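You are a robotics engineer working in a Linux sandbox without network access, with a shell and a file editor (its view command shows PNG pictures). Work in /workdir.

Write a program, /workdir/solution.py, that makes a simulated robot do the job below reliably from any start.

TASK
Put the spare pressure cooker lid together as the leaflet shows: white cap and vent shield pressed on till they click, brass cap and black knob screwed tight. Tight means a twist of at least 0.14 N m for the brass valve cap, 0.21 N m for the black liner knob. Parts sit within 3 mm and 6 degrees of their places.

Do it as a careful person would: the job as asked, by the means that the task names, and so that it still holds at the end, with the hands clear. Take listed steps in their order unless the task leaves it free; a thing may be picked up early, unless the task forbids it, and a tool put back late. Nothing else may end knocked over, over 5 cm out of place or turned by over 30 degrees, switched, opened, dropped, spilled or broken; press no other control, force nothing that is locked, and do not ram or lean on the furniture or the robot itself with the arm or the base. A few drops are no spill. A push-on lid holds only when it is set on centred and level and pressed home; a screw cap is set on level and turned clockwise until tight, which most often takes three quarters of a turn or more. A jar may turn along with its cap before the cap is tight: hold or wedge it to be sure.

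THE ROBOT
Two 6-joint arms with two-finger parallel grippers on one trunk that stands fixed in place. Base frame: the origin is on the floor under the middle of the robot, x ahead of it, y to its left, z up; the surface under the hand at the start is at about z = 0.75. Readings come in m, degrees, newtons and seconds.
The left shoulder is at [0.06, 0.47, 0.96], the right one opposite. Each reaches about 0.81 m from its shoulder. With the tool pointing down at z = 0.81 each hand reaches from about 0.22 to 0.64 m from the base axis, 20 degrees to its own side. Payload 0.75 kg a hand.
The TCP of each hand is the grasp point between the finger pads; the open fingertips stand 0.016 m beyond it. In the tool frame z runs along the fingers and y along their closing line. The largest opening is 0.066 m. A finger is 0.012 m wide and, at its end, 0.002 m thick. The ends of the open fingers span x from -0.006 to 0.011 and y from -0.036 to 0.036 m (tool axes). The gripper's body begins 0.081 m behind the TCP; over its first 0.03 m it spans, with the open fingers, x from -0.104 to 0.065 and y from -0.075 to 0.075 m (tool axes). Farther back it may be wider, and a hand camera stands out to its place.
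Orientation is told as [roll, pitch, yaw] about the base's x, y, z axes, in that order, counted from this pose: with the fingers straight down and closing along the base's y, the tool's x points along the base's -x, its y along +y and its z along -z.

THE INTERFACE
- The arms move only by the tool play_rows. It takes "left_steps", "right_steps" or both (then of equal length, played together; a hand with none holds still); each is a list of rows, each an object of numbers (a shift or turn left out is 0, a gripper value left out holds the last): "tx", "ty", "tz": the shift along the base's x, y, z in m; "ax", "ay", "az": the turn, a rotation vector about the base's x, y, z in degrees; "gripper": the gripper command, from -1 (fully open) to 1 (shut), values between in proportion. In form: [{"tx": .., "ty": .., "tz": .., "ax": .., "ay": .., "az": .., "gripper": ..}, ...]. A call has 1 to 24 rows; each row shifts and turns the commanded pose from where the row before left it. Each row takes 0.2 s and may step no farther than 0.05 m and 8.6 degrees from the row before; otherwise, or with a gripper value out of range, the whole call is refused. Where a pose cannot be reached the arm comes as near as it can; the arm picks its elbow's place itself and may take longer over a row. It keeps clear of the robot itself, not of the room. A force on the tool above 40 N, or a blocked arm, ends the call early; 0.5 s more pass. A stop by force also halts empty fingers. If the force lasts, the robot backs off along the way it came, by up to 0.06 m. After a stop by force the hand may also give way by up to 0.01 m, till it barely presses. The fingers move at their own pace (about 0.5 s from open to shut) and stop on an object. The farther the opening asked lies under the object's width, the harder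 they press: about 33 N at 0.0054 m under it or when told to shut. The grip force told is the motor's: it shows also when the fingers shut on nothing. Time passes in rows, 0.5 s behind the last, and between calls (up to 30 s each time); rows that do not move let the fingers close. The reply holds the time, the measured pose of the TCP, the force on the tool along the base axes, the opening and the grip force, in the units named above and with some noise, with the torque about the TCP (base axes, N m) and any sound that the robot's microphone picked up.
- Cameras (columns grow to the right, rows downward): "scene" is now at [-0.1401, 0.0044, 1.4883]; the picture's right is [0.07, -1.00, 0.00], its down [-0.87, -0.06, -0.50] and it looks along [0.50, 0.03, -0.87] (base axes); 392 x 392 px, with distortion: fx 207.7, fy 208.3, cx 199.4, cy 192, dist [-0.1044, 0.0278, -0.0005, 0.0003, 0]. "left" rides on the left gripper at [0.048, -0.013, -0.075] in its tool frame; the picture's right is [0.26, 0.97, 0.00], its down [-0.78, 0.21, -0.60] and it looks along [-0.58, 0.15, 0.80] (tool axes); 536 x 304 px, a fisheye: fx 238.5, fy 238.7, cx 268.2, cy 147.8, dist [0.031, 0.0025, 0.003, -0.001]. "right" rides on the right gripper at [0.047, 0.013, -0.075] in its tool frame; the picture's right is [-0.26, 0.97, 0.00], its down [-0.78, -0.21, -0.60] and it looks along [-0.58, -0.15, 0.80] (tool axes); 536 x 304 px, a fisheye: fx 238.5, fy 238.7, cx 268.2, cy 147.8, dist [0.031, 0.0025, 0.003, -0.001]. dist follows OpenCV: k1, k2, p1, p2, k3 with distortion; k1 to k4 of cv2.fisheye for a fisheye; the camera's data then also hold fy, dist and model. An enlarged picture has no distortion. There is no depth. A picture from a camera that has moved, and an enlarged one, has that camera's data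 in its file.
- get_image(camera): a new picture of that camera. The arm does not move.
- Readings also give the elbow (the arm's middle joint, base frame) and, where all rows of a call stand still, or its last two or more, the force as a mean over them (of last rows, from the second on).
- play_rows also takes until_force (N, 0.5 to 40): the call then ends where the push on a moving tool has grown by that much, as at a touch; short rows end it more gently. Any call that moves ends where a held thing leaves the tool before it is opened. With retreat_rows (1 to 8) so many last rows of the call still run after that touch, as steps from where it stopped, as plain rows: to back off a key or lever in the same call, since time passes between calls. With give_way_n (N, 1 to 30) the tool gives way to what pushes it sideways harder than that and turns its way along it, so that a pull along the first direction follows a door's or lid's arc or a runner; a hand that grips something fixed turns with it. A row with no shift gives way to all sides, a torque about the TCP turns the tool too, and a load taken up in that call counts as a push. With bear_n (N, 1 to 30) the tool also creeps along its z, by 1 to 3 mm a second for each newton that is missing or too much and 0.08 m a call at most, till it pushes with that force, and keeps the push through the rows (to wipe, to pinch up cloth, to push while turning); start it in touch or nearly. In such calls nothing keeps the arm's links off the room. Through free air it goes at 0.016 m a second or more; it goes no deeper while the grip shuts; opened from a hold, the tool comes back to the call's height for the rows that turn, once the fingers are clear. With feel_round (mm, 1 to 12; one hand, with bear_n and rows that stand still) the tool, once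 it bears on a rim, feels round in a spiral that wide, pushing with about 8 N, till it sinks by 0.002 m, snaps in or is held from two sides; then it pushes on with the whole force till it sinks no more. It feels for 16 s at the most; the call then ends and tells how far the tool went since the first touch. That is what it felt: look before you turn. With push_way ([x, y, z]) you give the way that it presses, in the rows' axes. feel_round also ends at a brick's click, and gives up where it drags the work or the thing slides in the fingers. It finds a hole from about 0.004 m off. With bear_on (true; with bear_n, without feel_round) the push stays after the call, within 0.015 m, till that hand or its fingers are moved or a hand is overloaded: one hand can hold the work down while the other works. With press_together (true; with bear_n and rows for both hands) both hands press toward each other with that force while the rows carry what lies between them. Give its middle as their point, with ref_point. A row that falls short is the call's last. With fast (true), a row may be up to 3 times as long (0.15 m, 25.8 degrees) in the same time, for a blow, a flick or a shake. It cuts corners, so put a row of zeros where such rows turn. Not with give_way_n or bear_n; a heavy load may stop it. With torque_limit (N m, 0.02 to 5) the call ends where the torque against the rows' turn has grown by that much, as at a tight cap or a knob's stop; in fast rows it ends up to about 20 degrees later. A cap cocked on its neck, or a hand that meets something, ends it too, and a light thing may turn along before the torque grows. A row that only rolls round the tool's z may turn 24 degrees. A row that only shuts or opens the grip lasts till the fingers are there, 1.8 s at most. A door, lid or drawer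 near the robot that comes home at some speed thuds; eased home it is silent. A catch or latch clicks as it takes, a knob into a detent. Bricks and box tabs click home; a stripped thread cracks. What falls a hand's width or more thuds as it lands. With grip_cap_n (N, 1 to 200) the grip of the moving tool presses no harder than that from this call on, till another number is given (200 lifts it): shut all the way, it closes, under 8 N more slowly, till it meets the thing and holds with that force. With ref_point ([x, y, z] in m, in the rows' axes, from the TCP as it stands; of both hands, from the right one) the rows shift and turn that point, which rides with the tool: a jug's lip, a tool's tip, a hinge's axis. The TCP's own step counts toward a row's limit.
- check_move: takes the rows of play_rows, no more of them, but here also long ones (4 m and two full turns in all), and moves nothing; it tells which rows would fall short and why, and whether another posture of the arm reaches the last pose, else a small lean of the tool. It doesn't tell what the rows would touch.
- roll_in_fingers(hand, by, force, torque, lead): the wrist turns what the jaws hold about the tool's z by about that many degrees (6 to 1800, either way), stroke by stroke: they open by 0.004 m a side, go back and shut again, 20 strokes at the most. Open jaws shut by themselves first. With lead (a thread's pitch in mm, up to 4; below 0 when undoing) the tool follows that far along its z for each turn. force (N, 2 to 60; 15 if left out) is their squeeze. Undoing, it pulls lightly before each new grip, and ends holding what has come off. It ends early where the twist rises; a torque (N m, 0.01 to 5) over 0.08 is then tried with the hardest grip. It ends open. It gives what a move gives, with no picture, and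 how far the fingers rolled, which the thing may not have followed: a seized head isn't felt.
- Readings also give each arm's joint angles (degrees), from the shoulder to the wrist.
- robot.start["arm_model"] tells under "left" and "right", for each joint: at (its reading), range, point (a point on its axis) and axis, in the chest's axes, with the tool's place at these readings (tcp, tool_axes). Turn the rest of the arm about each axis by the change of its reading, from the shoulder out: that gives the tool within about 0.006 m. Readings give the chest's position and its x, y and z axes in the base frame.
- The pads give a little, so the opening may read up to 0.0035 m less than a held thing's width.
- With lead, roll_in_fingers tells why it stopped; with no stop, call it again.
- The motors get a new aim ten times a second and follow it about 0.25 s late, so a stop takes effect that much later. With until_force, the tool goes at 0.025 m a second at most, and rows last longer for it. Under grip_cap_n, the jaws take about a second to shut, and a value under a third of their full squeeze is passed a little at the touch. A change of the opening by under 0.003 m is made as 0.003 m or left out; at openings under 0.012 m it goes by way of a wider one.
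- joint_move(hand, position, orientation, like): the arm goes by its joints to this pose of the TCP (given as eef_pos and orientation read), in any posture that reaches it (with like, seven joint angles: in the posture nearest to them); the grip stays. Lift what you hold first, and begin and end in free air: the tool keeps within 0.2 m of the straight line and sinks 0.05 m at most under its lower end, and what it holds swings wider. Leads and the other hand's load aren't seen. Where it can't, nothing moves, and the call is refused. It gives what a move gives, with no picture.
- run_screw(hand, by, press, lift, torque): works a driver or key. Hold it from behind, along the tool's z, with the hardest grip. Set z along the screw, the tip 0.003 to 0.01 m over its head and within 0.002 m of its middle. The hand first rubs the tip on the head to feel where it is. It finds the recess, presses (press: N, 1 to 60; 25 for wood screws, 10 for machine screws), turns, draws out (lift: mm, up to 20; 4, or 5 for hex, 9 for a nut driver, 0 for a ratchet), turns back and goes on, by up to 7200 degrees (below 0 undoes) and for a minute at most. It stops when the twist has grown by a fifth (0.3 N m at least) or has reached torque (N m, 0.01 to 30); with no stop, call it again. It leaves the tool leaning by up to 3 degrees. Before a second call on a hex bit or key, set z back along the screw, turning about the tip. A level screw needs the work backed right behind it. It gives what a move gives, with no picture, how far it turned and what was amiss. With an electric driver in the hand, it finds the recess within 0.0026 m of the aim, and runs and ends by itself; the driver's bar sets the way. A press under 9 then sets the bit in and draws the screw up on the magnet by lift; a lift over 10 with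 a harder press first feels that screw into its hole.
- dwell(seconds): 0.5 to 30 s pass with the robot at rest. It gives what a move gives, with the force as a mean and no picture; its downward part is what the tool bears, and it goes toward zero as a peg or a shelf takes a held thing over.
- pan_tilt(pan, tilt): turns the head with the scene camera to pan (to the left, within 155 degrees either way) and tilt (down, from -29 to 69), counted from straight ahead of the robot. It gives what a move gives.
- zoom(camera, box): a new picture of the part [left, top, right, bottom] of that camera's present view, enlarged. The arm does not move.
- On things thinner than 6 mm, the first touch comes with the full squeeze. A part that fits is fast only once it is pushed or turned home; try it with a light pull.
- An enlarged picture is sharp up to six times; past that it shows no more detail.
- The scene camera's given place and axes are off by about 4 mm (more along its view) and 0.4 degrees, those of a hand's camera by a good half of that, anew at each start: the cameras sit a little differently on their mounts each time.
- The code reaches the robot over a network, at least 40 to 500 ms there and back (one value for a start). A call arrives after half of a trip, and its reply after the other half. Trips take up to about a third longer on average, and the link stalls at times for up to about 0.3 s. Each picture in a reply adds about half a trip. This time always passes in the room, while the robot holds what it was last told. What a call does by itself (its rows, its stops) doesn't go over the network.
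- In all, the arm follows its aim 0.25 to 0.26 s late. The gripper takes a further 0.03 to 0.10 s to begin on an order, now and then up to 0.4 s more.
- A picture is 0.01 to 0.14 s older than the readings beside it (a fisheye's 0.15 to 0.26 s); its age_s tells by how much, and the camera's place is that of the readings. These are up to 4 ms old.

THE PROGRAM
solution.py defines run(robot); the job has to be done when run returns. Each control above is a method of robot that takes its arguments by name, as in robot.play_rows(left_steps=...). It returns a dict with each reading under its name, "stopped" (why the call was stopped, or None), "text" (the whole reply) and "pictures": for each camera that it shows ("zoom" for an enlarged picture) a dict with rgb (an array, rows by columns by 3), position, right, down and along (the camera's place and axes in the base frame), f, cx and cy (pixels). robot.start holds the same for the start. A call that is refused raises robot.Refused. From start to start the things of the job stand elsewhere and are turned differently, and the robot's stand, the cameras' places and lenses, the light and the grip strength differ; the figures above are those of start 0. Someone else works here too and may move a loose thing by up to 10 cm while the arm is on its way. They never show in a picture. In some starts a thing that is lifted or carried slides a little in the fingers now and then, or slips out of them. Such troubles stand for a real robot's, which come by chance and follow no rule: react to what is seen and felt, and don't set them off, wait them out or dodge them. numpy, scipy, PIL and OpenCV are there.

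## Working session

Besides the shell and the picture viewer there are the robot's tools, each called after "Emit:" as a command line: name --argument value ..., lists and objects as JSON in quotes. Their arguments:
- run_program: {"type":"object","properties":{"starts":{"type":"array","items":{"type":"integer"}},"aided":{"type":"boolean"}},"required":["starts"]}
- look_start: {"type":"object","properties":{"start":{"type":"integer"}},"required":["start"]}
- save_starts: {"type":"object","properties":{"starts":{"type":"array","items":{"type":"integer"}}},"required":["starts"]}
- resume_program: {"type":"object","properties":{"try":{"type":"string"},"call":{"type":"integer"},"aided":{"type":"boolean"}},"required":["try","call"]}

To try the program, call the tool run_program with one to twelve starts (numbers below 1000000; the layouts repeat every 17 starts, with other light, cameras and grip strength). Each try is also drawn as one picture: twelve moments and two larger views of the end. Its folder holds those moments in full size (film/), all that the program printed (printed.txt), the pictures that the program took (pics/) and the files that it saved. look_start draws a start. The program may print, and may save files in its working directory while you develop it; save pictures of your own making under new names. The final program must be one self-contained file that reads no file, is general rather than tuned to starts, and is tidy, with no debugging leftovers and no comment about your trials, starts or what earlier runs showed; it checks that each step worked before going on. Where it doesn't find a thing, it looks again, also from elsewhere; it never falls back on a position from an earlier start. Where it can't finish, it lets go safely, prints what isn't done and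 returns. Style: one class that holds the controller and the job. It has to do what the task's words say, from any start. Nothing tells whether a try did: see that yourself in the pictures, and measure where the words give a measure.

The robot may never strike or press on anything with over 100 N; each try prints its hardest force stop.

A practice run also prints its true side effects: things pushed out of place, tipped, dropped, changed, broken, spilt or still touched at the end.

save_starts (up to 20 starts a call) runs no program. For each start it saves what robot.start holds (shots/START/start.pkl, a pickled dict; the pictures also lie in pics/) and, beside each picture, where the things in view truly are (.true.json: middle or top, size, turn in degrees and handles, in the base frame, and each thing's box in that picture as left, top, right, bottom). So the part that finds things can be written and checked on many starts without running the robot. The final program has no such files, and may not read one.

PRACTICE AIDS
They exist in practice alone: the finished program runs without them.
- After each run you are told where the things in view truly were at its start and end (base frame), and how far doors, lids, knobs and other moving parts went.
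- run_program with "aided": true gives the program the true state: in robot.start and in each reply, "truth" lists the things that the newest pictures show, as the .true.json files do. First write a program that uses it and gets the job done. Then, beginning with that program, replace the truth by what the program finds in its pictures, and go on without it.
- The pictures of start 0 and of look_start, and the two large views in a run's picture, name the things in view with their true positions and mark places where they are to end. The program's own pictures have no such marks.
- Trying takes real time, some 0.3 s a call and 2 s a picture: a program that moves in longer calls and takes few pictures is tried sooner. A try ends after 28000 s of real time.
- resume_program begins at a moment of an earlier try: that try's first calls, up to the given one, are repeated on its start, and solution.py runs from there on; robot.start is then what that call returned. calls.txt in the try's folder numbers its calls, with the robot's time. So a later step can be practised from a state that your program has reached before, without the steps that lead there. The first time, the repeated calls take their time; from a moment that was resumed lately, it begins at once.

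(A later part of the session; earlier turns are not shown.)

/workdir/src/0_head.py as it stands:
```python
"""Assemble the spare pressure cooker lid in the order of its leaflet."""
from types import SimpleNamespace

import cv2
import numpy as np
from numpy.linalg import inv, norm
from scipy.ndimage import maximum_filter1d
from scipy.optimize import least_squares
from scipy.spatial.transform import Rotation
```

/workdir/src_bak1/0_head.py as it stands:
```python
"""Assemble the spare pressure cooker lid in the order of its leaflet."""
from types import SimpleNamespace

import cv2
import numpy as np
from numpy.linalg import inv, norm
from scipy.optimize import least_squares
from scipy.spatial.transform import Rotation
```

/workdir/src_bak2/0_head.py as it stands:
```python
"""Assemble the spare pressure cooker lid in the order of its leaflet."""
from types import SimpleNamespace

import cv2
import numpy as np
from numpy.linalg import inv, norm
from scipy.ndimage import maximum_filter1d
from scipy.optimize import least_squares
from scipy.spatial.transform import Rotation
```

```bash
cd /workdir/runs/027_start51 && cat log.txt | cut -c1-200 | head -90
```

```text
[435 817s] inspect sealing ring True [604.9 406.6 773.4] lean 0.3 (truth [603. 408. 772.] tilt 0 yaw 79.0 @435)
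[435 817s] PLAN sealing ring left last pitch 25 q pick [ -14.   34.  100.   34.   49. -105.] put [-40.  41.  76.  20.  44. -47.] [526.3  33.5 802.2] lean 0.6 az 66 yaw -72.6
[436 819s]  fingers 26.3 -> 26.0 F 0.0
[441 826s]  loose 0.56 [ 0.98  2.87  1.58  0.17 -0.69 -0.02]
[444 829s]  loose 0.60 [ 0.14  0.27 -0.55  0.1  -0.25  0.  ]
[445 831s]  settle 1x [ 0.05 -0.68  0.28 -0.09 -0.23  0.09]
[446 833s]  settle 0x [-0.12  0.09 -0.5  -0.04 -0.06 -0.14]
[447 834s]  fingers 0.0 -> 10.0 F 32.3
[450 836s]  held 0.57 [ 3.75 -1.01 -0.26  0.44  0.41  0.78]
[455 846s]  held 0.48 [ 0.31 -0.1   0.24 -0.06  0.16  0.23]
[457 846s]  lidfit 0.62 [ 0.5   0.77  0.35  0.04 -0.13  0.13]
[463 857s]  settle 5x [ 0.67  0.24 -0.1   0.03  0.3   0.23]
[465 857s]  held 0.51 [ 1.4  -0.31  1.97  0.54  2.7  -0.05]
[467 857s]  lidfit 0.62 [ 0.14 -0.36 -0.03  0.04 -0.01 -0.02]
[471 864s]  settle 4x [-0.1   0.05 -0.11 -0.04  0.23  0.03]
[472 866s]  lower to 7.0 push 0 -> 6.0 [-1.2  0.1  6.   0.2  0.1 -0.2] F [ 0.9 -0.9  2.4] M [0.2  0.08 0.04]
[473 867s]  lower to 4.5 push 0 -> 4.9 [-1.6 -0.2  4.9  0.2  0.1 -0.4] F [-0.4  0.2  2.5] M [0.33 0.04 0.03]
[474 869s]  lower to 2.0 push 0 -> 3.4 [-0.3 -0.5  3.4 -0.  -0.   0.1] F [-3.7  4.8  2.1] M [-0.26  0.08 -0.12]
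[475 870s]  lower to -0.5 push 0 -> 1.0 [ 0.1 -0.4  1.  -0.  -0.   0.2] F [-4.6  4.4  2.8] M [-0.21  0.09 -0.22]
[476 872s]  lower to -3.0 push 0 -> -1.5 [ 0.3 -0.2 -1.5 -0.  -0.1  0.1] F [-3.5  4.1  2.5] M [-0.02  0.12 -0.07]
[477 872s]  fingers 26.3 -> 25.7 F 0.0
[480 878s]  lidfit 0.68 [ 0.8   1.67 -0.57 -0.07 -0.17  0.99]
[480 878s] SITS sealing ring 2.4 score 0.56 col 1.00 [ 0.  -0.4  2.4  0.   0.4 -0. ] (truth [524.  36. 808.] tilt 0 yaw 5.0 @480) (truth [524.  37. 797.] tilt 0 yaw -95.0 @480)
[482 884s]  lidfit 0.61 [-3.4  -0.55  0.14  0.52  0.5  -0.67]
[482 884s] SITS sealing ring 2.0 score 0.57 col 1.00 [ 0.2 -0.6  2.   0.2  0.   0.1] (truth [524.  36. 808.] tilt 0 yaw 5.0 @482) (truth [524.  37. 797.] tilt 0 yaw -95.0 @482)
[482 884s] FITTED sealing ring real 597
[485 894s] inspect liner plate True [ 649.9 -309.1  772.1] lean 0.5 (truth [ 648. -308.  771.] tilt 0 yaw -9.0 @485)
[485 894s] PLAN liner plate right stage pitch 30 q pick [ 21.  50.  70. -28.  39.  56.] put [ 60.  47.  79.  37.  41. -78.] [275.  60. 750.] lean 0.0 az -169 yaw -150.0
[486 898s]  fingers 42.2 -> 41.5 F 0.0
[490 902s]  loose 0.71 [ 0.14  0.22  0.53  0.31 -0.04 -0.01]
[493 904s]  loose 0.71 [ 0.59 -0.13  0.17 -0.04 -0.05 -0.17]
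[494 906s]  settle 1x [ 0.31 -0.47  0.45 -0.14 -0.1   0.  ]
[496 910s]  settle 1x [-0.16  0.27 -0.22 -0.31 -0.05  0.  ]
[497 911s]  fingers 0.0 -> 25.0 F 31.7
[500 913s]  held 0.69 [ 0.05 -0.12 -0.06 -0.02 -0.15 -0.26]
[505 923s]  held 0.78 [ 0.1   0.01 -0.01 -0.06 -0.05 -0.02]
[508 928s]  settle 2x [ 0.3   0.14  1.88  0.   -0.13 -0.12]
[509 930s]  lower to 0.0 push 0 -> 0.4 [ 0.9  0.3  0.4  0.   0.1 -0.3] F [-5.1 -8.6  3.6] M [ 0.13  0.03 -0.12]
[510 931s]  lower to -2.0 push 0 -> 0.4 [ 1.1  0.7  0.4  0.2  0.3 -0.5] F [-2.7 -4.4  5.4] M [-0.19  0.09  0.06]
[511 933s]  fingers 42.2 -> 42.0 F 0.1
[514 941s] inspect liner plate True [276.6  60.1 758.5] lean 0.3 (truth [273.  61. 759.] tilt 0 yaw 120.0 @514)
[514 941s] PLAN liner plate left last pitch 25 q pick [-52.  42.  87. -28.  61. 122.] put [-48.  53.  52.  17.  55. -43.] [524.4  34.9 807.1] lean 0.4 az -3 yaw -4.7
[515 942s]  fingers 42.2 -> 42.0 F 0.0
[522 960s]  loose 0.74 [-3.42 -0.59  2.12  0.74  0.07  0.  ]
[525 963s]  loose 0.72 [-0.04 -0.18  0.11  0.03 -0.    0.  ]
[525 963s]  settle 0x [-0.08 -1.06 -1.13 -0.1  -0.04  0.35]
[527 967s]  settle 1x [-0.48 -0.3   0.32 -0.03  0.01  0.39]
[528 968s]  fingers 0.0 -> 25.3 F 32.2
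[531 970s]  held 0.71 [ 1.96  0.07 -0.24 -0.1   0.08 -0.21]
[536 980s]  held 0.70 [ 0.18 -0.   -0.06 -0.    0.06 -0.04]
[538 980s]  lidfit 0.68 [ 1.8   0.36  1.06 -0.02  0.1  -0.23]
[542 987s]  settle 4x [-0.11  0.33  0.57  0.12 -0.16  0.25]
[544 987s]  held 0.70 [-0.01  0.01 -0.02 -0.01 -0.05 -0.03]
[546 987s]  lidfit 0.68 [ 0.1   0.05 -0.14  0.02 -0.01  0.08]
[554 1001s]  settle 8x [ 0.58  0.04  1.93 -0.13 -0.18 -0.03]
[555 1002s]  lower to 26.0 push 0 -> 25.3 [-1.   0.1 25.3  0.1  0.1 -0.3] F [ 4.4 -4.8 -5.2] M [-0.11 -0.17 -0.07]
[556 1004s]  lower to 23.5 push 0 -> 23.9 [ 0.2  0.5 23.9  0.2 -0.2 -0.2] F [-3.7  4.4 -0.2] M [-0.12 -0.18 -0.09]
[557 1005s]  lower to 21.0 push 0 -> 19.7 [-0.1  0.7 19.7 -0.1 -0.2  0.3] F [ 3.7 -3.6  0.8] M [0.12 0.19 0.08]
[558 1007s]  lower to 18.5 push 0 -> 19.0 [ 0.7  0.1 19.   0.  -0.3 -0. ] F [-9.4  9.1 -0.8] M [-0.09 -0.18 -0.09]
[559 1008s]  lower to 16.0 push 0 -> 16.7 [ 0.3  0.3 16.7  0.2 -0.1  0.1] F [-6.9  6.9  0.3] M [ 0.09 -0.03 -0.02]
[560 1010s]  lower to 13.5 push 0 -> 14.7 [ 0.5  0.7 14.7 -0.  -0.2  0.2] F [ 2.3 -0.6  1.8] M [0.09 0.2  0.1 ]
[561 1011s]  lower to 11.0 push 0 -> 10.6 [-0.1  0.8 10.6  0.1 -0.  -0. ] F [-5.4  6.5 -0.7] M [-0.1  -0.13 -0.08]
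[562 1013s]  lower to 8.5 push 0 -> 10.0 [ 0.7 -0.1 10.  -0.2 -0.2  0.1] F [-2.5  2.4  0.9] M [-0.08 -0.15 -0.1 ]
[563 1014s]  lower to 6.0 push 0 -> 4.9 [-0.   0.9  4.9 -0.1 -0.1  0.3] F [-0.7  1.2  0.8] M [0.02 0.15 0.07]
[564 1016s]  lower to 3.5 push 0 -> 3.3 [ 0.5 -0.1  3.3  0.1 -0.1 -0.2] F [-6.4  7.8 -0.2] M [-0.05 -0.16 -0.09]
[565 1017s]  lower to 1.0 push 0 -> 2.3 [ 0.3 -0.2  2.3  0.   0.1  0.1] F [-4.   5.8  0.3] M [0.08 0.06 0.05]
[566 1018s]  lower to -1.5 push 0 -> -1.3 [ 0.   0.7 -1.3 -0.1  0.   0.2] F [ 2.9 -2.6  2. ] M [0.14 0.16 0.07]
[567 1020s]  fingers 42.2 -> 42.0 F 0.1
[570 1025s]  lidfit 0.42 [ 1.68  0.25 -0.76  0.15 -1.41  0.41]
[570 1025s] SITS liner plate -0.3 score 0.70 col 1.00 [-1.1 -0.1 -0.3 -0.4  1.   0. ] (truth [523.  37. 815.] tilt 0 yaw -95.0 @570) (truth [524.  37. 797.] tilt 0 yaw -95.0 @570)
[570 1025s] FITTED liner plate real 768
[577 1050s] inspect black knob True [ 368.4 -380.7  762.4] lean 0.2 (truth [ 366. -382.  760.] tilt 0 yaw -46.0 @577)
[577 1050s] PLAN black knob right last pitch 35 q pick [ 37.  27. 125. -47.  49. 143.] put [47. 54. 51.  0. 40. -1.] [527.4  35.5 829.8] lean 0.9 az -170 yaw 115.6
[578 1052s]  fingers 48.0 -> 48.0 F 0.1
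[582 1063s]  loose 0.65 [ 0.15 -2.34  0.19  0.15  0.11  0.  ]
[584 1065s]  loose 0.65 [-0.11  0.01  0.38 -0.04 -0.01 -0.  ]
[585 1067s]  settle 1x [ 0.89 -0.56  0.91 -0.08 -0.09  0.24]
[586 1069s]  settle 0x [-0.42  0.16 -0.52  0.1  -0.02  0.14]
[587 1070s]  fingers 0.0 -> 30.7 F 32.3
[589 1072s]  held 0.61 [-0.51  0.    0.32  0.    0.03 -0.  ]
[593 1081s]  held 0.68 [ 0.16 -0.   -0.02 -0.01  0.07  0.01]
[594 1081s]  lidfit 0.47 [-1.41  0.19 -0.16 -0.53  0.88 -0.05]
[595 1085s]  settle 0x [ 0.63 -0.39  0.85  0.04 -0.19  0.02]
[596 1085s]  held 0.68 [ 0.   -0.   -0.01 -0.01  0.01  0.  ]
[597 1085s]  lidfit 0.48 [ 0.15  0.15  0.12 -0.01 -0.02 -0.  ]
[604 1096s]  settle 7x [ 0.26  0.31 -0.06  0.18  0.09  0.24]
[605 1098s]  lower to 3.5 push 0 -> 2.5 [-0.  -0.3  2.5 -0.1  0.2 -0.7] F [-1.4 -1.9  2.4] M [-0.1   0.29 -0.01]
[606 1099s]  lower to 1.0 push 0 -> 2.4 [ 0.1 -0.2  2.4 -0.   0.2 -0.7] F [ -7.7 -10.    4. ] M [0.2  0.   0.03]
[607 1101s]  lower to -1.5 push 0 -> 2.4 [ 0.4 -0.1  2.4  0.1  0.1 -0.4] F [ -9.1 -10.    7.6] M [ 0.13 -0.04 -0.03]
[608 1102s]  lower to -4.0 push 0 -> 2.4 [ 0.5  0.   2.4  0.1  0.1 -0.3] F [-7.3 -7.9  9.5] M [-0.2   0.3  -0.07]
```

```bash
cd /workdir && ls && wc -l src/*.py dev/hook.py && cat build.sh && tail -n 60 runs/027_start51/log.txt | cut -c1-220
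```

```text
__pycache__
build.sh
dev
exp
mont.py
pics
runs
shots
solution.py
src
src_bak1
src_bak2
start0
tmp
   10 src/0_head.py
  107 src/a_geo.py
  253 src/b_vis.py
  251 src/c_world.py
   87 src/c_zplan.py
  344 src/d_arm.py
  190 src/e_find.py
  225 src/f_handle.py
  167 src/g_job.py
  109 dev/hook.py
 1743 total
#!/bin/bash
# usage: build.sh [extra files]; no arguments gives the final program
cd /workdir; cat src/0_head.py src/[a-y]_*.py "$@" > solution.py; python3 -m py_compile solution.py
[577 1050s] inspect black knob True [ 368.4 -380.7  762.4] lean 0.2 (truth [ 366. -382.  760.] tilt 0 yaw -46.0 @577)
[577 1050s] PLAN black knob right last pitch 35 q pick [ 37.  27. 125. -47.  49. 143.] put [47. 54. 51.  0. 40. -1.] [527.4  35.5 829.8] lean 0.9 az -170 yaw 115.6
[578 1052s]  fingers 48.0 -> 48.0 F 0.1
[582 1063s]  loose 0.65 [ 0.15 -2.34  0.19  0.15  0.11  0.  ]
[584 1065s]  loose 0.65 [-0.11  0.01  0.38 -0.04 -0.01 -0.  ]
[585 1067s]  settle 1x [ 0.89 -0.56  0.91 -0.08 -0.09  0.24]
[586 1069s]  settle 0x [-0.42  0.16 -0.52  0.1  -0.02  0.14]
[587 1070s]  fingers 0.0 -> 30.7 F 32.3
[589 1072s]  held 0.61 [-0.51  0.    0.32  0.    0.03 -0.  ]
[593 1081s]  held 0.68 [ 0.16 -0.   -0.02 -0.01  0.07  0.01]
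[594 1081s]  lidfit 0.47 [-1.41  0.19 -0.16 -0.53  0.88 -0.05]
[595 1085s]  settle 0x [ 0.63 -0.39  0.85  0.04 -0.19  0.02]
[596 1085s]  held 0.68 [ 0.   -0.   -0.01 -0.01  0.01  0.  ]
[597 1085s]  lidfit 0.48 [ 0.15  0.15  0.12 -0.01 -0.02 -0.  ]
[604 1096s]  settle 7x [ 0.26  0.31 -0.06  0.18  0.09  0.24]
[605 1098s]  lower to 3.5 push 0 -> 2.5 [-0.  -0.3  2.5 -0.1  0.2 -0.7] F [-1.4 -1.9  2.4] M [-0.1   0.29 -0.01]
[606 1099s]  lower to 1.0 push 0 -> 2.4 [ 0.1 -0.2  2.4 -0.   0.2 -0.7] F [ -7.7 -10.    4. ] M [0.2  0.   0.03]
[607 1101s]  lower to -1.5 push 0 -> 2.4 [ 0.4 -0.1  2.4  0.1  0.1 -0.4] F [ -9.1 -10.    7.6] M [ 0.13 -0.04 -0.03]
[608 1102s]  lower to -4.0 push 0 -> 2.4 [ 0.5  0.   2.4  0.1  0.1 -0.3] F [-7.3 -7.9  9.5] M [-0.2   0.3  -0.07]
[610 1104s]  held 0.68 [-0.02 -0.   -0.03  0.07 -0.42 -0.05]
[611 1104s]  lidfit 0.48 [-0.86 -0.83 -0.37 -0.    0.01  0.11]
[612 1106s]  settle 1x [ 0.07 -0.28 -0.03  0.15  0.11 -0.1 ]
[613 1108s]  lower to 3.5 push 0 -> 5.8 [ 0.2  0.9  5.8  0.3 -0.3 -0.2] F [12.4 14.1 -3.3] M [-0.12  0.13 -0.03]
[614 1109s]  lower to 1.0 push 0 -> 3.0 [ 0.3 -0.2  3.   0.2 -0.  -0.7] F [ -9.8 -11.1   1.7] M [ 0.25 -0.13 -0.03]
[615 1111s]  lower to -1.5 push 0 -> 2.8 [ 0.5  0.   2.8  0.2 -0.1 -0.5] F [-1.2 -1.4  9.2] M [-0.22  0.28 -0.05]
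[617 1112s]  held 0.67 [-0.    0.   -0.03  0.08 -0.28 -0.05]
[618 1112s]  lidfit 0.48 [-0.61 -0.84  0.08  0.02 -0.05 -0.17]
[619 1116s]  settle 1x [ 0.21  0.27 -0.06 -0.06 -0.06 -0.  ]
[620 1118s]  lower to 3.5 push 0 -> 5.9 [ 1.5 -0.1  5.9  0.2 -0.3 -0.2] F [-2.3 -2.9  2.4] M [-0.06  0.1  -0.03]
[621 1119s]  lower to 1.0 push 0 -> 3.2 [-0.3  0.4  3.2  0.2 -0.1 -0.2] F [-8.8 -9.7  2.9] M [ 0.12 -0.18 -0.02]
[622 1121s]  lower to -1.5 push 0 -> 3.1 [-0.   0.6  3.1  0.3 -0.1 -0.3] F [-3.6 -3.2  8.2] M [-0.03  0.02 -0.01]
[624 1122s]  held 0.68 [ 0.73  0.01 -0.24  0.02  0.21 -0.01]
[625 1122s]  lidfit 0.49 [-0.25  0.05  0.09 -0.04  0.05 -0.05]
[633 1135s]  settle 8x [-0.35  0.3   1.21  0.21  0.3   0.23]
[634 1137s]  lower to 3.5 push 0 -> 4.9 [ 0.9 -0.1  4.9  0.1 -0.1 -0.3] F [-0.4 -0.8  2.6] M [-0.06  0.12 -0.01]
[635 1138s]  lower to 1.0 push 0 -> 2.6 [ 0.8 -0.5  2.6  0.1 -0.1 -0.4] F [ -8.7 -11.1   1.4] M [ 0.17 -0.21 -0.06]
[636 1140s]  lower to -1.5 push 0 -> 2.6 [ 0.9 -0.4  2.6  0.1 -0.1 -0.3] F [-10.9 -11.    5. ] M [ 0.04 -0.19 -0.02]
[638 1141s]  held 0.67 [ 0.01 -0.01  0.07 -0.14 -0.45  0.09]
[639 1141s]  lidfit 0.52 [-1.35 -1.24  0.04  0.07 -0.08 -0.12]
[647 1154s]  settle 8x [-0.49 -0.11  0.44  0.25  0.24  0.11]
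[648 1155s]  lower to 3.5 push 0 -> 2.8 [ 0.3 -0.9  2.8 -0.3  0.1 -0.3] F [1.  0.9 2.3] M [-0.06  0.11 -0.02]
[649 1157s]  lower to 1.0 push 0 -> 2.7 [ 0.5 -0.7  2.7 -0.2  0.1 -0.1] F [-3.7 -4.5  5.5] M [-0.22  0.14 -0.04]
[650 1158s]  lower to -1.5 push 0 -> 2.6 [ 0.8 -0.5  2.6 -0.1  0.1 -0.1] F [-4.  -4.9  8.5] M [-0.21  0.24 -0.02]
[652 1160s]  held 0.68 [ 0.42 -0.01 -0.24 -0.1  -0.13  0.06]
[653 1160s]  lidfit 0.50 [ 0.08 -0.19 -0.03  0.04  0.06  0.14]
[661 1173s]  settle 8x [ 0.8  -0.52 -1.64  0.02  0.05 -0.02]
[662 1174s]  lower to 3.5 push 0 -> 4.7 [-0.1  0.2  4.7  0.1  0.1  0.1] F [-3.6 -3.7  2.1] M [-0.13  0.   -0.01]
[663 1176s]  lower to 1.0 push 0 -> 2.7 [-0.2  0.7  2.7  0.3  0.1 -0.3] F [-5.2 -5.7  2.6] M [0.05 0.13 0.  ]
[664 1177s]  lower to -1.5 push 0 -> 2.7 [ 0.1  0.8  2.7  0.4  0.1 -0.3] F [-1.2  0.6  8.3] M [-0.2   0.21 -0.03]
[665 1179s] PRINT black knob: the black knob does not go into its seat
[665 1179s] Traceback (most recent call last):
  File "solution.py", line 1747, in run
    for p in j.parts[5:]: j.fit(p)
                          ~~~~~^^^
  File "solution.py", line 1665, in new
    r = old(self, *a, **k)
  File "solution.py", line 1634, in fit
    raise RuntimeError(f'the {part.name} could not be fitted')
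RuntimeError: the black knob could not be fitted
```

```bash
cd /workdir && cat src/0_head.py src/a_geo.py src/c_world.py
```

```text
"""Assemble the spare pressure cooker lid in the order of its leaflet."""
from types import SimpleNamespace

import cv2
import numpy as np
from numpy.linalg import inv, norm
from scipy.ndimage import maximum_filter1d
from scipy.optimize import least_squares
from scipy.spatial.transform import Rotation

# Lengths are in millimetres and angles in radians; poses are 4 x 4 matrices in the base frame.

DEG = np.pi / 180
UP = np.array([0.0, 0.0, 1.0])
HANDS = ('left', 'right')

SHOULDER = {'left': np.array([60.0, 470.0, 960.0]), 'right': np.array([60.0, -470.0, 960.0])}
UPPER_ARM = np.array([59.55, 0.0, 300.0])
FOREARM, WRIST_TO_TCP = 300.0, 199.7
FINGERS_DOWN = np.diag([-1.0, 1.0, -1.0])


def turn(axis, angle):
    """Rotation about x, y or z (0, 1, 2); takes an array of angles too."""
    angle = np.asarray(angle, float)
    i, j = (axis + 1) % 3, (axis + 2) % 3
    R = np.zeros(angle.shape + (3, 3))
    R[..., axis, axis] = 1
    R[..., i, i] = R[..., j, j] = np.cos(angle)
    R[..., j, i], R[..., i, j] = np.sin(angle), -np.sin(angle)
    return R


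def pose(R=np.eye(3), p=(0, 0, 0)):
    R, p = np.asarray(R, float), np.asarray(p, float)
    T = np.zeros(np.broadcast_shapes(R.shape[:-2], p.shape[:-1]) + (4, 4))
    T[..., :3, :3], T[..., :3, 3], T[..., 3, 3] = R, p, 1
    return T


def shift(x=0.0, y=0.0, z=0.0):
    return pose(p=(x, y, z))


def apply(T, points):
    return np.asarray(points, float) @ np.swapaxes(T[..., :3, :3], -1, -2) + \
        (T[..., None, :3, 3] if T.ndim > 2 and np.ndim(points) > 1 else T[..., :3, 3])


def unit(v):
    return v / (norm(v, axis=-1, keepdims=True) + 1e-12)


def wrap(angle):
    return (angle + np.pi) % (2 * np.pi) - np.pi


def moved(T, step, pivot=(0, 0, 0)):
    """T shifted by step[:3] and turned by the vector step[3:] about a point given in its own frame."""
    R = Rotation.from_rotvec(step[3:]).as_matrix() @ T[:3, :3]
    return pose(R, apply(T, pivot) + step[:3] - R @ pivot)


def difference(T, T0, pivot=(0, 0, 0)):
    """The step with which moved() takes T0 to T."""
    return np.r_[apply(T, pivot) - apply(T0, pivot), Rotation.from_matrix(T[:3, :3] @ T0[:3, :3].T).as_rotvec()]


def swing(a, b):
    """The shortest rotation from direction a to direction b."""
    axis = np.cross(a, b)
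    return Rotation.from_rotvec(unit(axis) * np.arctan2(norm(axis), np.dot(a, b))).as_matrix()


def lean(T):
    """Angle between the z axis of a pose and the vertical."""
    return np.arccos(np.clip(T[..., 2, 2], -1, 1))


def tool_axes(heading, tilt):
    """Fingers pointing down and by tilt toward heading, with the camera on the low side."""
    return turn(2, heading) @ turn(1, -np.asarray(tilt)) @ FINGERS_DOWN


def forward(hand, q):
    """Tool pose for six joint angles, with the joints' axes and points on them."""
    waist = turn(2, q[0])
    upper = waist @ turn(1, q[1])
    fore = upper @ turn(1, q[2] - np.pi / 2)
    rolled = fore @ turn(0, q[3])
    bent = rolled @ turn(1, q[4])
    elbow = SHOULDER[hand] + upper @ UPPER_ARM
    wrist = elbow + fore[:, 0] * FOREARM
    T = pose(bent @ turn(0, q[5]) @ turn(1, -np.pi / 2) @ FINGERS_DOWN, wrist + bent[:, 0] * WRIST_TO_TCP)
    axes = np.array([UP, waist[:, 1], waist[:, 1], fore[:, 0], rolled[:, 1], bent[:, 0]])
    return T, axes, np.array([SHOULDER[hand], SHOULDER[hand], elbow, wrist, wrist, wrist])


def jacobian(hand, q, point=(0, 0, 0)):
    """Shift of a point of the tool, and the tool's turn, for a unit turn of each joint."""
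    T, axes, origins = forward(hand, q)
    return np.c_[np.cross(axes, apply(T, point) - origins), axes].T


def joints(hand, T):
    """Joint angles (elbow up, wrist bent down) for tool poses; a pose too far off gives a stretched arm."""
    wrist = T[..., :3, 3] - WRIST_TO_TCP * T[..., :3, 2] - SHOULDER[hand]
    upper, span = norm(UPPER_ARM), norm(wrist, axis=-1)
    rise = np.arcsin(wrist[..., 2] / span)
    at_shoulder = np.arccos(np.clip((upper ** 2 + span ** 2 - FOREARM ** 2) / (2 * upper * span), -1, 1))
    at_wrist = np.arccos(np.clip((FOREARM ** 2 + span ** 2 - upper ** 2) / (2 * FOREARM * span), -1, 1))
    waist = np.arctan2(wrist[..., 1], wrist[..., 0])
    shoulder = np.arctan2(UPPER_ARM[2], UPPER_ARM[0]) - rise - at_shoulder
    fore = turn(2, waist) @ turn(1, at_wrist - rise)
    M = np.swapaxes(fore, -1, -2) @ T[..., :3, :3] @ FINGERS_DOWN @ turn(1, np.pi / 2)
    return np.stack([waist, shoulder, np.pi / 2 - shoulder + at_wrist - rise, np.arctan2(M[..., 1, 0], -M[..., 2, 0]),
                     np.arccos(np.clip(M[..., 0, 0], -1, 1)), np.arctan2(M[..., 0, 1], M[..., 0, 2])], -1)


# The gripper, in its tool frame; a finger's y is counted outward from its pad.

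FULL_OPENING = 65.9
PAD = np.array([2.8, 0.0, 12.0])
FINGER_TIP = np.array([[7.8, 0, 16], [7.8, 1.6, 16], [-2.2, 0, 16], [-2.2, 1.6, 16]])
FINGER_ROOT = np.array([[17.2, 4.3, -32], [17.2, 23.3, -32], [-18.3, 4.3, -32], [-18.3, 23.3, -32]])
FINGER_CARRIER = np.array([[x, y, z] for x in (-20, 27) for y in (-2, 30) for z in (-45, -60)], float)
GRIPPER_BODY = np.array([[x, y, -81] for x in np.linspace(-104, 65, 13) for y in np.linspace(-75, 75, 11)])


def both_fingers(points, opening):
    return [(points + (0, opening / 2, 0)) * (1, side, 1) for side in (1, -1)]


def finger_edges(opening):
    """Points and tangents along the edges that outline the fingertips for the hand's camera."""
    share = np.linspace(0.12, 0.88, 14)[:, None]
    lines = [(FINGER_TIP[0], FINGER_TIP[2] - FINGER_TIP[0])]
    lines += [(FINGER_TIP[k], 0.3 * (FINGER_ROOT[k] - FINGER_TIP[k])) for k in (1, 2)]
    points = np.vstack([start + share * way for start, way in lines])
    tangents = np.vstack([unit(way) + 0 * share for _, way in lines])
    return np.vstack(both_fingers(points, opening)), np.vstack(both_fingers(tangents, 0))


def finger_cloud(opening, shares):
    """Points on cuts through both fingers, at shares of the way from tip to root."""
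    cuts = [FINGER_TIP + share * (FINGER_ROOT - FINGER_TIP) for share in shares]
    points = np.vstack([np.linspace(cut[k], cut[k + 2], 4) for cut in cuts for k in (0, 1)])
    return np.vstack(both_fingers(points, opening))


def fingertips(opening):
    return finger_cloud(opening, (0, 0.1, 0.2, 0.32, 0.45))


def behind_fingertips(opening):
    return np.vstack([finger_cloud(opening, (0.6, 0.8, 1)), *both_fingers(FINGER_CARRIER, opening), GRIPPER_BODY])


# The things of the job. The lid's frame lies in the middle of its floor, a part's in the middle of its underside.

TABLE, BOARD_TOP, LID_FLOOR = 750.0, 762.0, 796.0
BOARD_HALF = np.array([170.0, 420.0, 0.0])
BOARD_CORNERS = BOARD_HALF * [(1, 1, 0), (-1, 1, 0), (-1, -1, 0), (1, -1, 0)]
BOARD_SOCKETS = [body([(0, 0, 0), (9.5, 0, 0), (9.5, 12, 0), (0, 12, 0)], (-123, y, 0)) for y in (-165, 165)]
VALVE_SEAT, FLOAT_SEAT, VENT_PIPE = np.array([[-52, 0, 0], [30, -46, 0], [32, 44, 0]], float)
LID_BULK = [body([(0, -8, 0), (107, -8, 0), (107, 0, 0), (0, 0, 0)]),
            body([(112, -8, 0), (117, -8, 0), (117, 13, 0), (112, 13, 0)])]
LID_FITTINGS = [
    body([(0, 0, 0), (12, 0, WALL), (12, 10, RIM), (3.95, 10, WALL), (3.95, 36.3, BROW), (3.15, 37.1, RIM), (0, 37.1, 0)]),
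    body([(5.25, 0, 0), (9, 0, WALL), (9, 14, RIM), (6.25, 14, RIM), (5.25, 13, 0)], VALVE_SEAT),
    body([(4.1, 0, 0), (9, 0, WALL), (9, 14, RIM), (5.1, 14, RIM), (4.1, 13, 0)], FLOAT_SEAT),
    body([(1.75, 0, 0), (8.5, 0, WALL), (8.5, 14, BROW), (7.05, 16, RIM), (1.75, 16, RIM)], VENT_PIPE)]
LID_WALLS = [body([(89.3, 0, 0), (92.25, 0, 0), (92.25, 8.5, RIM), (89.3, 8.5, RIM)]),
             body([(107.4, -5, 0), (112, -5, 0), (112, 13, RIM), (107.4, 13, RIM)])]


def thing(name, colour, shape, holes=(), **more):
    """A thing with the points of its hull and of its skin; T is where it was last seen."""
    hull, skin = surface(shape, None), surface(shape, 0.8)
    for r, at in holes:
        skin = skin[norm((skin - at)[:, :2], axis=1) > r - 0.1]
    return SimpleNamespace(name=name, colour=colour, shape=shape, hull=hull, skin=skin, T=None,
                           radius=hull[:, 0].max(), height=hull[:, 2].max(), middle=UP * hull[:, 2].max() / 2, **more)


LID = thing('lid', 'grey', LID_FITTINGS + LID_WALLS)
LID_SKIN = surface(LID.shape + LID_BULK, 0.8)


def part(name, colour, profile, place, entry, grip, width, holes=(), clear=0.0, rest=0.0, fixing=None, torque=0.0):
    """A part goes to a place in the lid's frame and is gripped at a point of its own, where it has a width.

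    Over its place, it is clear of everything at one height, enters its seat at the next, and is set down at the last.
    """
    shape = [body(profile)] + [body([(r, 0, 0), (r + 0.3, 0, 0), (r + 0.3, 3, 0), (r, 3, RIM)], at) for r, at in holes]
    return thing(name, colour, shape, holes, place=np.array(place, float), clear=max(clear, entry), entry=entry, rest=rest,
                 grip=np.array(grip, float), width=width, keyed=bool(holes), large=profile[1][0] > 50, fixing=fixing,
                 torque=torque, fastened=False, fitted=False, leads=[], failed_grasps=[])


def leaflet_parts():
    return [
        part('red float', 'red',
             [(0, 0, 0), (4, 0, WALL | BROW), (4, 10.2, 0), (6.2, 10.2, WALL | BROW), (6.2, 22.4, BROW), (5.1, 24, RIM),
              (0, 24, 0)],
             FLOAT_SEAT + 3.3 * UP, 10.7, (0, 0, 18.5), 12.4),
        part('white cap', 'grey',
             [(7.6, 0, RIM), (10.25, 0, RIM | WALL), (10.25, 13, RIM), (8, 15, RIM), (0, 15, 0), (0, 11, 0), (6.5, 11, 0),
              (6.5, 1, RIM)],
             FLOAT_SEAT + 19.5 * UP, 8, (0, 0, 7.8), 20.5, rest=1.5, fixing='press'),
        part('plunger', 'brass',
             [(0, 0, 0), (3.6, 0, RIM), (5, 1.7, WALL | BROW), (5, 25, RIM), (4.05, 26, RIM), (0, 26, 0)],
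             VALVE_SEAT + 2 * UP, 12, (0, 0, 21.5), 10),
        part('brass cap', 'brass',
             [(10, 0, RIM), (13.5, 0, RIM | WALL), (13.5, 27, RIM), (7, 28.5, BROW), (0, 29, 0), (0, 24, 0), (9.4, 24, 0),
              (9.4, 1, 0)],
             VALVE_SEAT + 6 * UP, 8, (0, 0, 17), 27, clear=22, rest=4.5, fixing='screw', torque=0.14),
        part('vent shield', 'grey',
             [(10, 0, RIM), (13, 0, RIM | WALL), (13, 22, RIM), (10, 25, RIM), (0, 25, 0), (0, 16, 0), (9, 16, 0), (9, 1, RIM)],
             VENT_PIPE + 2.5 * UP, 13.5, (0, 0, 14), 26, rest=1.5, fixing='press'),
        part('sealing ring', 'blue',
             [(93.9, 0, RIM), (104.2, 0, RIM | WALL), (104.2, 17.5, RIM), (102.2, 20, RIM), (95, 20, RIM), (93.9, 16.1, RIM)],
             (0, 0, 0), 13, (0, 99, 15), 10.3, rest=5),
        part('liner plate', 'grey',
             [(4.2, 0, 0), (84.6, 0, 0), (84.6, 3, RIM), (13.1, 3, WALL), (13.1, 18, RIM), (4.2, 18, RIM)],
             (0, 0, 10), 27, (0, 0, 11.5), 26.2, holes=[(14.8, VALVE_SEAT), (11.8, FLOAT_SEAT), (14.3, VENT_PIPE)]),
        part('black knob', 'black',
             [(4.9, 0, RIM), (16, 0, RIM | WALL), (16, 17, RIM), (12, 21, RIM), (0, 21, 0), (0, 15, 0), (4.3, 15, 0),
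              (4.3, 1, 0)],
             (0, 0, 28), 9, (0, 0, 10.5), 32, rest=4.5, fixing='screw', torque=0.21)]


def board_edges():
    """Points and tangents along the board's top, and along the foot of its near side."""
    share = np.linspace(0.03, 0.97, 50)[:, None]
    lines = list(zip(BOARD_CORNERS, np.roll(BOARD_CORNERS, -1, 0) - BOARD_CORNERS))
    lines.append((lines[1][0] + (TABLE - BOARD_TOP) * UP, lines[1][1]))
    return np.vstack([start + share * way for start, way in lines]), np.vstack([unit(way) + 0 * share for _, way in lines])


def laid(thing, R, where, level):
    """The pose of a thing that rests on a level with its middle over a point."""
    middle = np.r_[where[:2], level - ((thing.hull - thing.middle) @ R[2]).min()]
    return pose(R, middle - R @ thing.middle)


def attitudes(leans, headings):
    return [turn(2, heading) @ turn(1, angle * DEG) for angle in leans
            for heading in np.arange(headings if angle % 180 else 1) * 2 * np.pi / headings]


# Telling things apart

def colours(rgb):
    """Masks of the pixels of each colour."""
    r, g, b = np.moveaxis(rgb.astype(np.float32) + 4, -1, 0)
    masks = {'red': r > 2 * g, 'blue': (b > 1.45 * r) & (b > 1.05 * g), 'green': (g > 1.13 * r) & (g > 1.08 * b)}
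    masks['brass'] = (b < 0.56 * g) & (r > 0.75 * g) & ~masks['red']
    masks['grey'] = masks['black'] = ~np.any(list(masks.values()), 0)
    return masks


def pixels_at(view, pixels):
    return view.rgb[tuple(pixels[shown(view, pixels)].astype(int).T[::-1])]


def tint(view, points):
    """The gains that make the colour at some points grey."""
    rgb = pixels_at(view, project(view, points)).astype(float) + 1
    return np.median(rgb.mean(1, keepdims=True) / rgb, axis=0) if len(rgb) else np.ones(3)


def colour_match(view, thing, T):
    """From 0 to 1, how well the colour inside the outline of a thing, and round it, suits the thing."""
    inside = project(view, apply(T, thing.skin[::len(thing.skin) // 500 + 1]))
    around = inside.mean(0) + unit(inside - inside.mean(0)) * 0.65 * np.ptp(inside, axis=0).max()
    inside, around = pixels_at(view, inside), pixels_at(view, around)
    if min(len(inside), len(around)) < 20:
        return 0.0
    share = {colour: mask.mean() for colour, mask in colours(inside).items()}
    match = min(share[thing.colour] / 0.35, 1)
    if thing.colour in ('black', 'grey'):
        brightness = np.percentile(inside.mean(1), 80) / (np.median(around.mean(1)) + 1)
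        match *= np.clip((1.4 - brightness) / 0.4 if thing.colour == 'black' else (brightness - 0.3) / 0.3, 0, 1)
        match *= np.clip(1.4 - 4 * (share['red'] + share['brass'] + share['blue']), 0, 1)
    return match


def rated(views, thing, T, spread, prior=None, windows=(5, 3, 2, 2)):
    """The fit of a thing, its score lowered where its colour is wrong or little of it shows."""
    fit = align(views, thing.shape, T, spread, thing.middle, prior, windows)
    fit.score *= colour_match(views[0], thing, fit.T) * min(fit.seen / 0.3, 1)
    return fit


def search(view, thing, starts, reach, spread, keep=4):
    """Slide a thing from each start by up to reach millimetres and fit the likeliest; the best fit comes first."""
    size = scale(view, apply(starts[0], thing.middle))
    coarse = shrunk(view, (90 if thing.radius > 50 else 36) / norm([thing.radius, thing.height / 2]) / size)
    radius = int(reach * size * coarse.f / view.f) + 2
    slid = [slid_level(coarse, thing.shape, T, thing.middle, radius) for T in starts]
    slid = sorted(slid, key=lambda s: -s[0])[:3 * keep]
    slid = sorted(slid, key=lambda s: -s[0] * colour_match(coarse, thing, s[1]))[:keep]
    fits = [rated([coarse], thing, T, spread, windows=(4, 2.5, 2)) for _, T in slid]
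    fine = shrunk(view, 5 / size)
    if fine.f > coarse.f:
        fits = [rated([fine], thing, fit.T, spread, T, (4, 2.5, 2)) for fit, (_, T) in zip(fits, slid)]
    return sorted(fits, key=lambda fit: -fit.score)


def spring_side(view, plunger, T):
    """Above zero where the fine dashes of the plunger's spring lie on the half that a pose takes for the upper one."""
    eye = apply(inv(T), view.T[:3, 3])
    a, z = np.meshgrid(np.arctan2(eye[1], eye[0]) + np.linspace(-0.9, 0.9, 60), np.arange(2.5, 23.55, 0.1))
    pixels = project(view, apply(T, np.dstack([plunger.radius * np.cos(a), plunger.radius * np.sin(a), z])))
    wall = sample(view.smooth, pixels)
    fine = cv2.GaussianBlur(wall, (0, 0), 1.5) - cv2.GaussianBlur(wall, (0, 0), 1.5, sigmaY=6)
    fine = (norm(fine, axis=2) * shown(view, pixels)) ** 2
    return np.log((fine[z > 14].mean() + 0.01) / (fine[z < 11].mean() + 0.01))


def blobs(view, size):
    """Pixels round which edges run in all directions, as round a small thing, with their strength."""
    shows = (view.hidden == 0)[..., None]
    length = norm(np.dstack([view.gx, view.gy]), axis=2, keepdims=True)
    gx, gy = (g * shows * np.sqrt(length / (length + 6)) / (length + 1) for g in (view.gx, view.gy))
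    xx, xy, yy = (cv2.GaussianBlur((a * b).sum(2), (0, 0), size) for a, b in ((gx, gx), (gx, gy), (gy, gy)))
    roundness = (xx + yy) / 2 - np.hypot((xx - yy) / 2, xy)
    peaks = (roundness == cv2.dilate(roundness, np.ones((int(2 * size),) * 2))) & (roundness > 0.08)
    return np.argwhere(peaks)[:, ::-1].astype(float), roundness[peaks]


# A map of heights, with a cell for each square millimetre

MAP_CORNER, MAP_SIZE = np.array([-100, -950]), (1200, 1900)


def cells(points):
    index = np.clip((points[..., :2] - MAP_CORNER + 0.5).astype(int), 0, np.array(MAP_SIZE) - 1)
    return index[..., 0], index[..., 1]


def workstation(board):
    """Heights of the table and the board, the leaflet behind it, the tray beside it and the robot's own base."""
    grid = np.dstack([*np.indices(MAP_SIZE), np.zeros(MAP_SIZE)]) + np.r_[MAP_CORNER, 0]
    x, y, _ = np.moveaxis(apply(inv(board), grid), -1, 0)
    heights = np.where((np.abs(x) < BOARD_HALF[0]) & (np.abs(y) < BOARD_HALF[1]), BOARD_TOP, TABLE)
    heights = np.where((x > 182) & (np.abs(y) < 230), np.minimum(TABLE + 1.6 * (x - 182), 1010), heights)
    heights[(y > 545) | (grid[..., 0] < 155)] = 835
    return heaped(heights.astype(np.float32), apply(board, surface(BOARD_SOCKETS, 0.8)))


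def heaped(heights, points):
    heights = heights.copy()
    np.maximum.at(heights, cells(points), points[:, 2].astype(np.float32))
    return heights


def widened(heights, margin):
    """Heights spread sideways by a margin, in the shape of an octagon."""
    heights = cv2.dilate(heights, np.ones((2 * int(0.42 * margin + 0.5) + 1,) * 2, np.uint8))
    return cv2.dilate(heights, cv2.getStructuringElement(cv2.MORPH_CROSS, (3, 3)), iterations=int(0.58 * margin + 0.5))


def headroom(heights, T, points):
    """How far the lowest of some points stays above the map, for each pose."""
    points = apply(T, points)
    return (points[..., 2] - heights[cells(points)]).min(-1)
```

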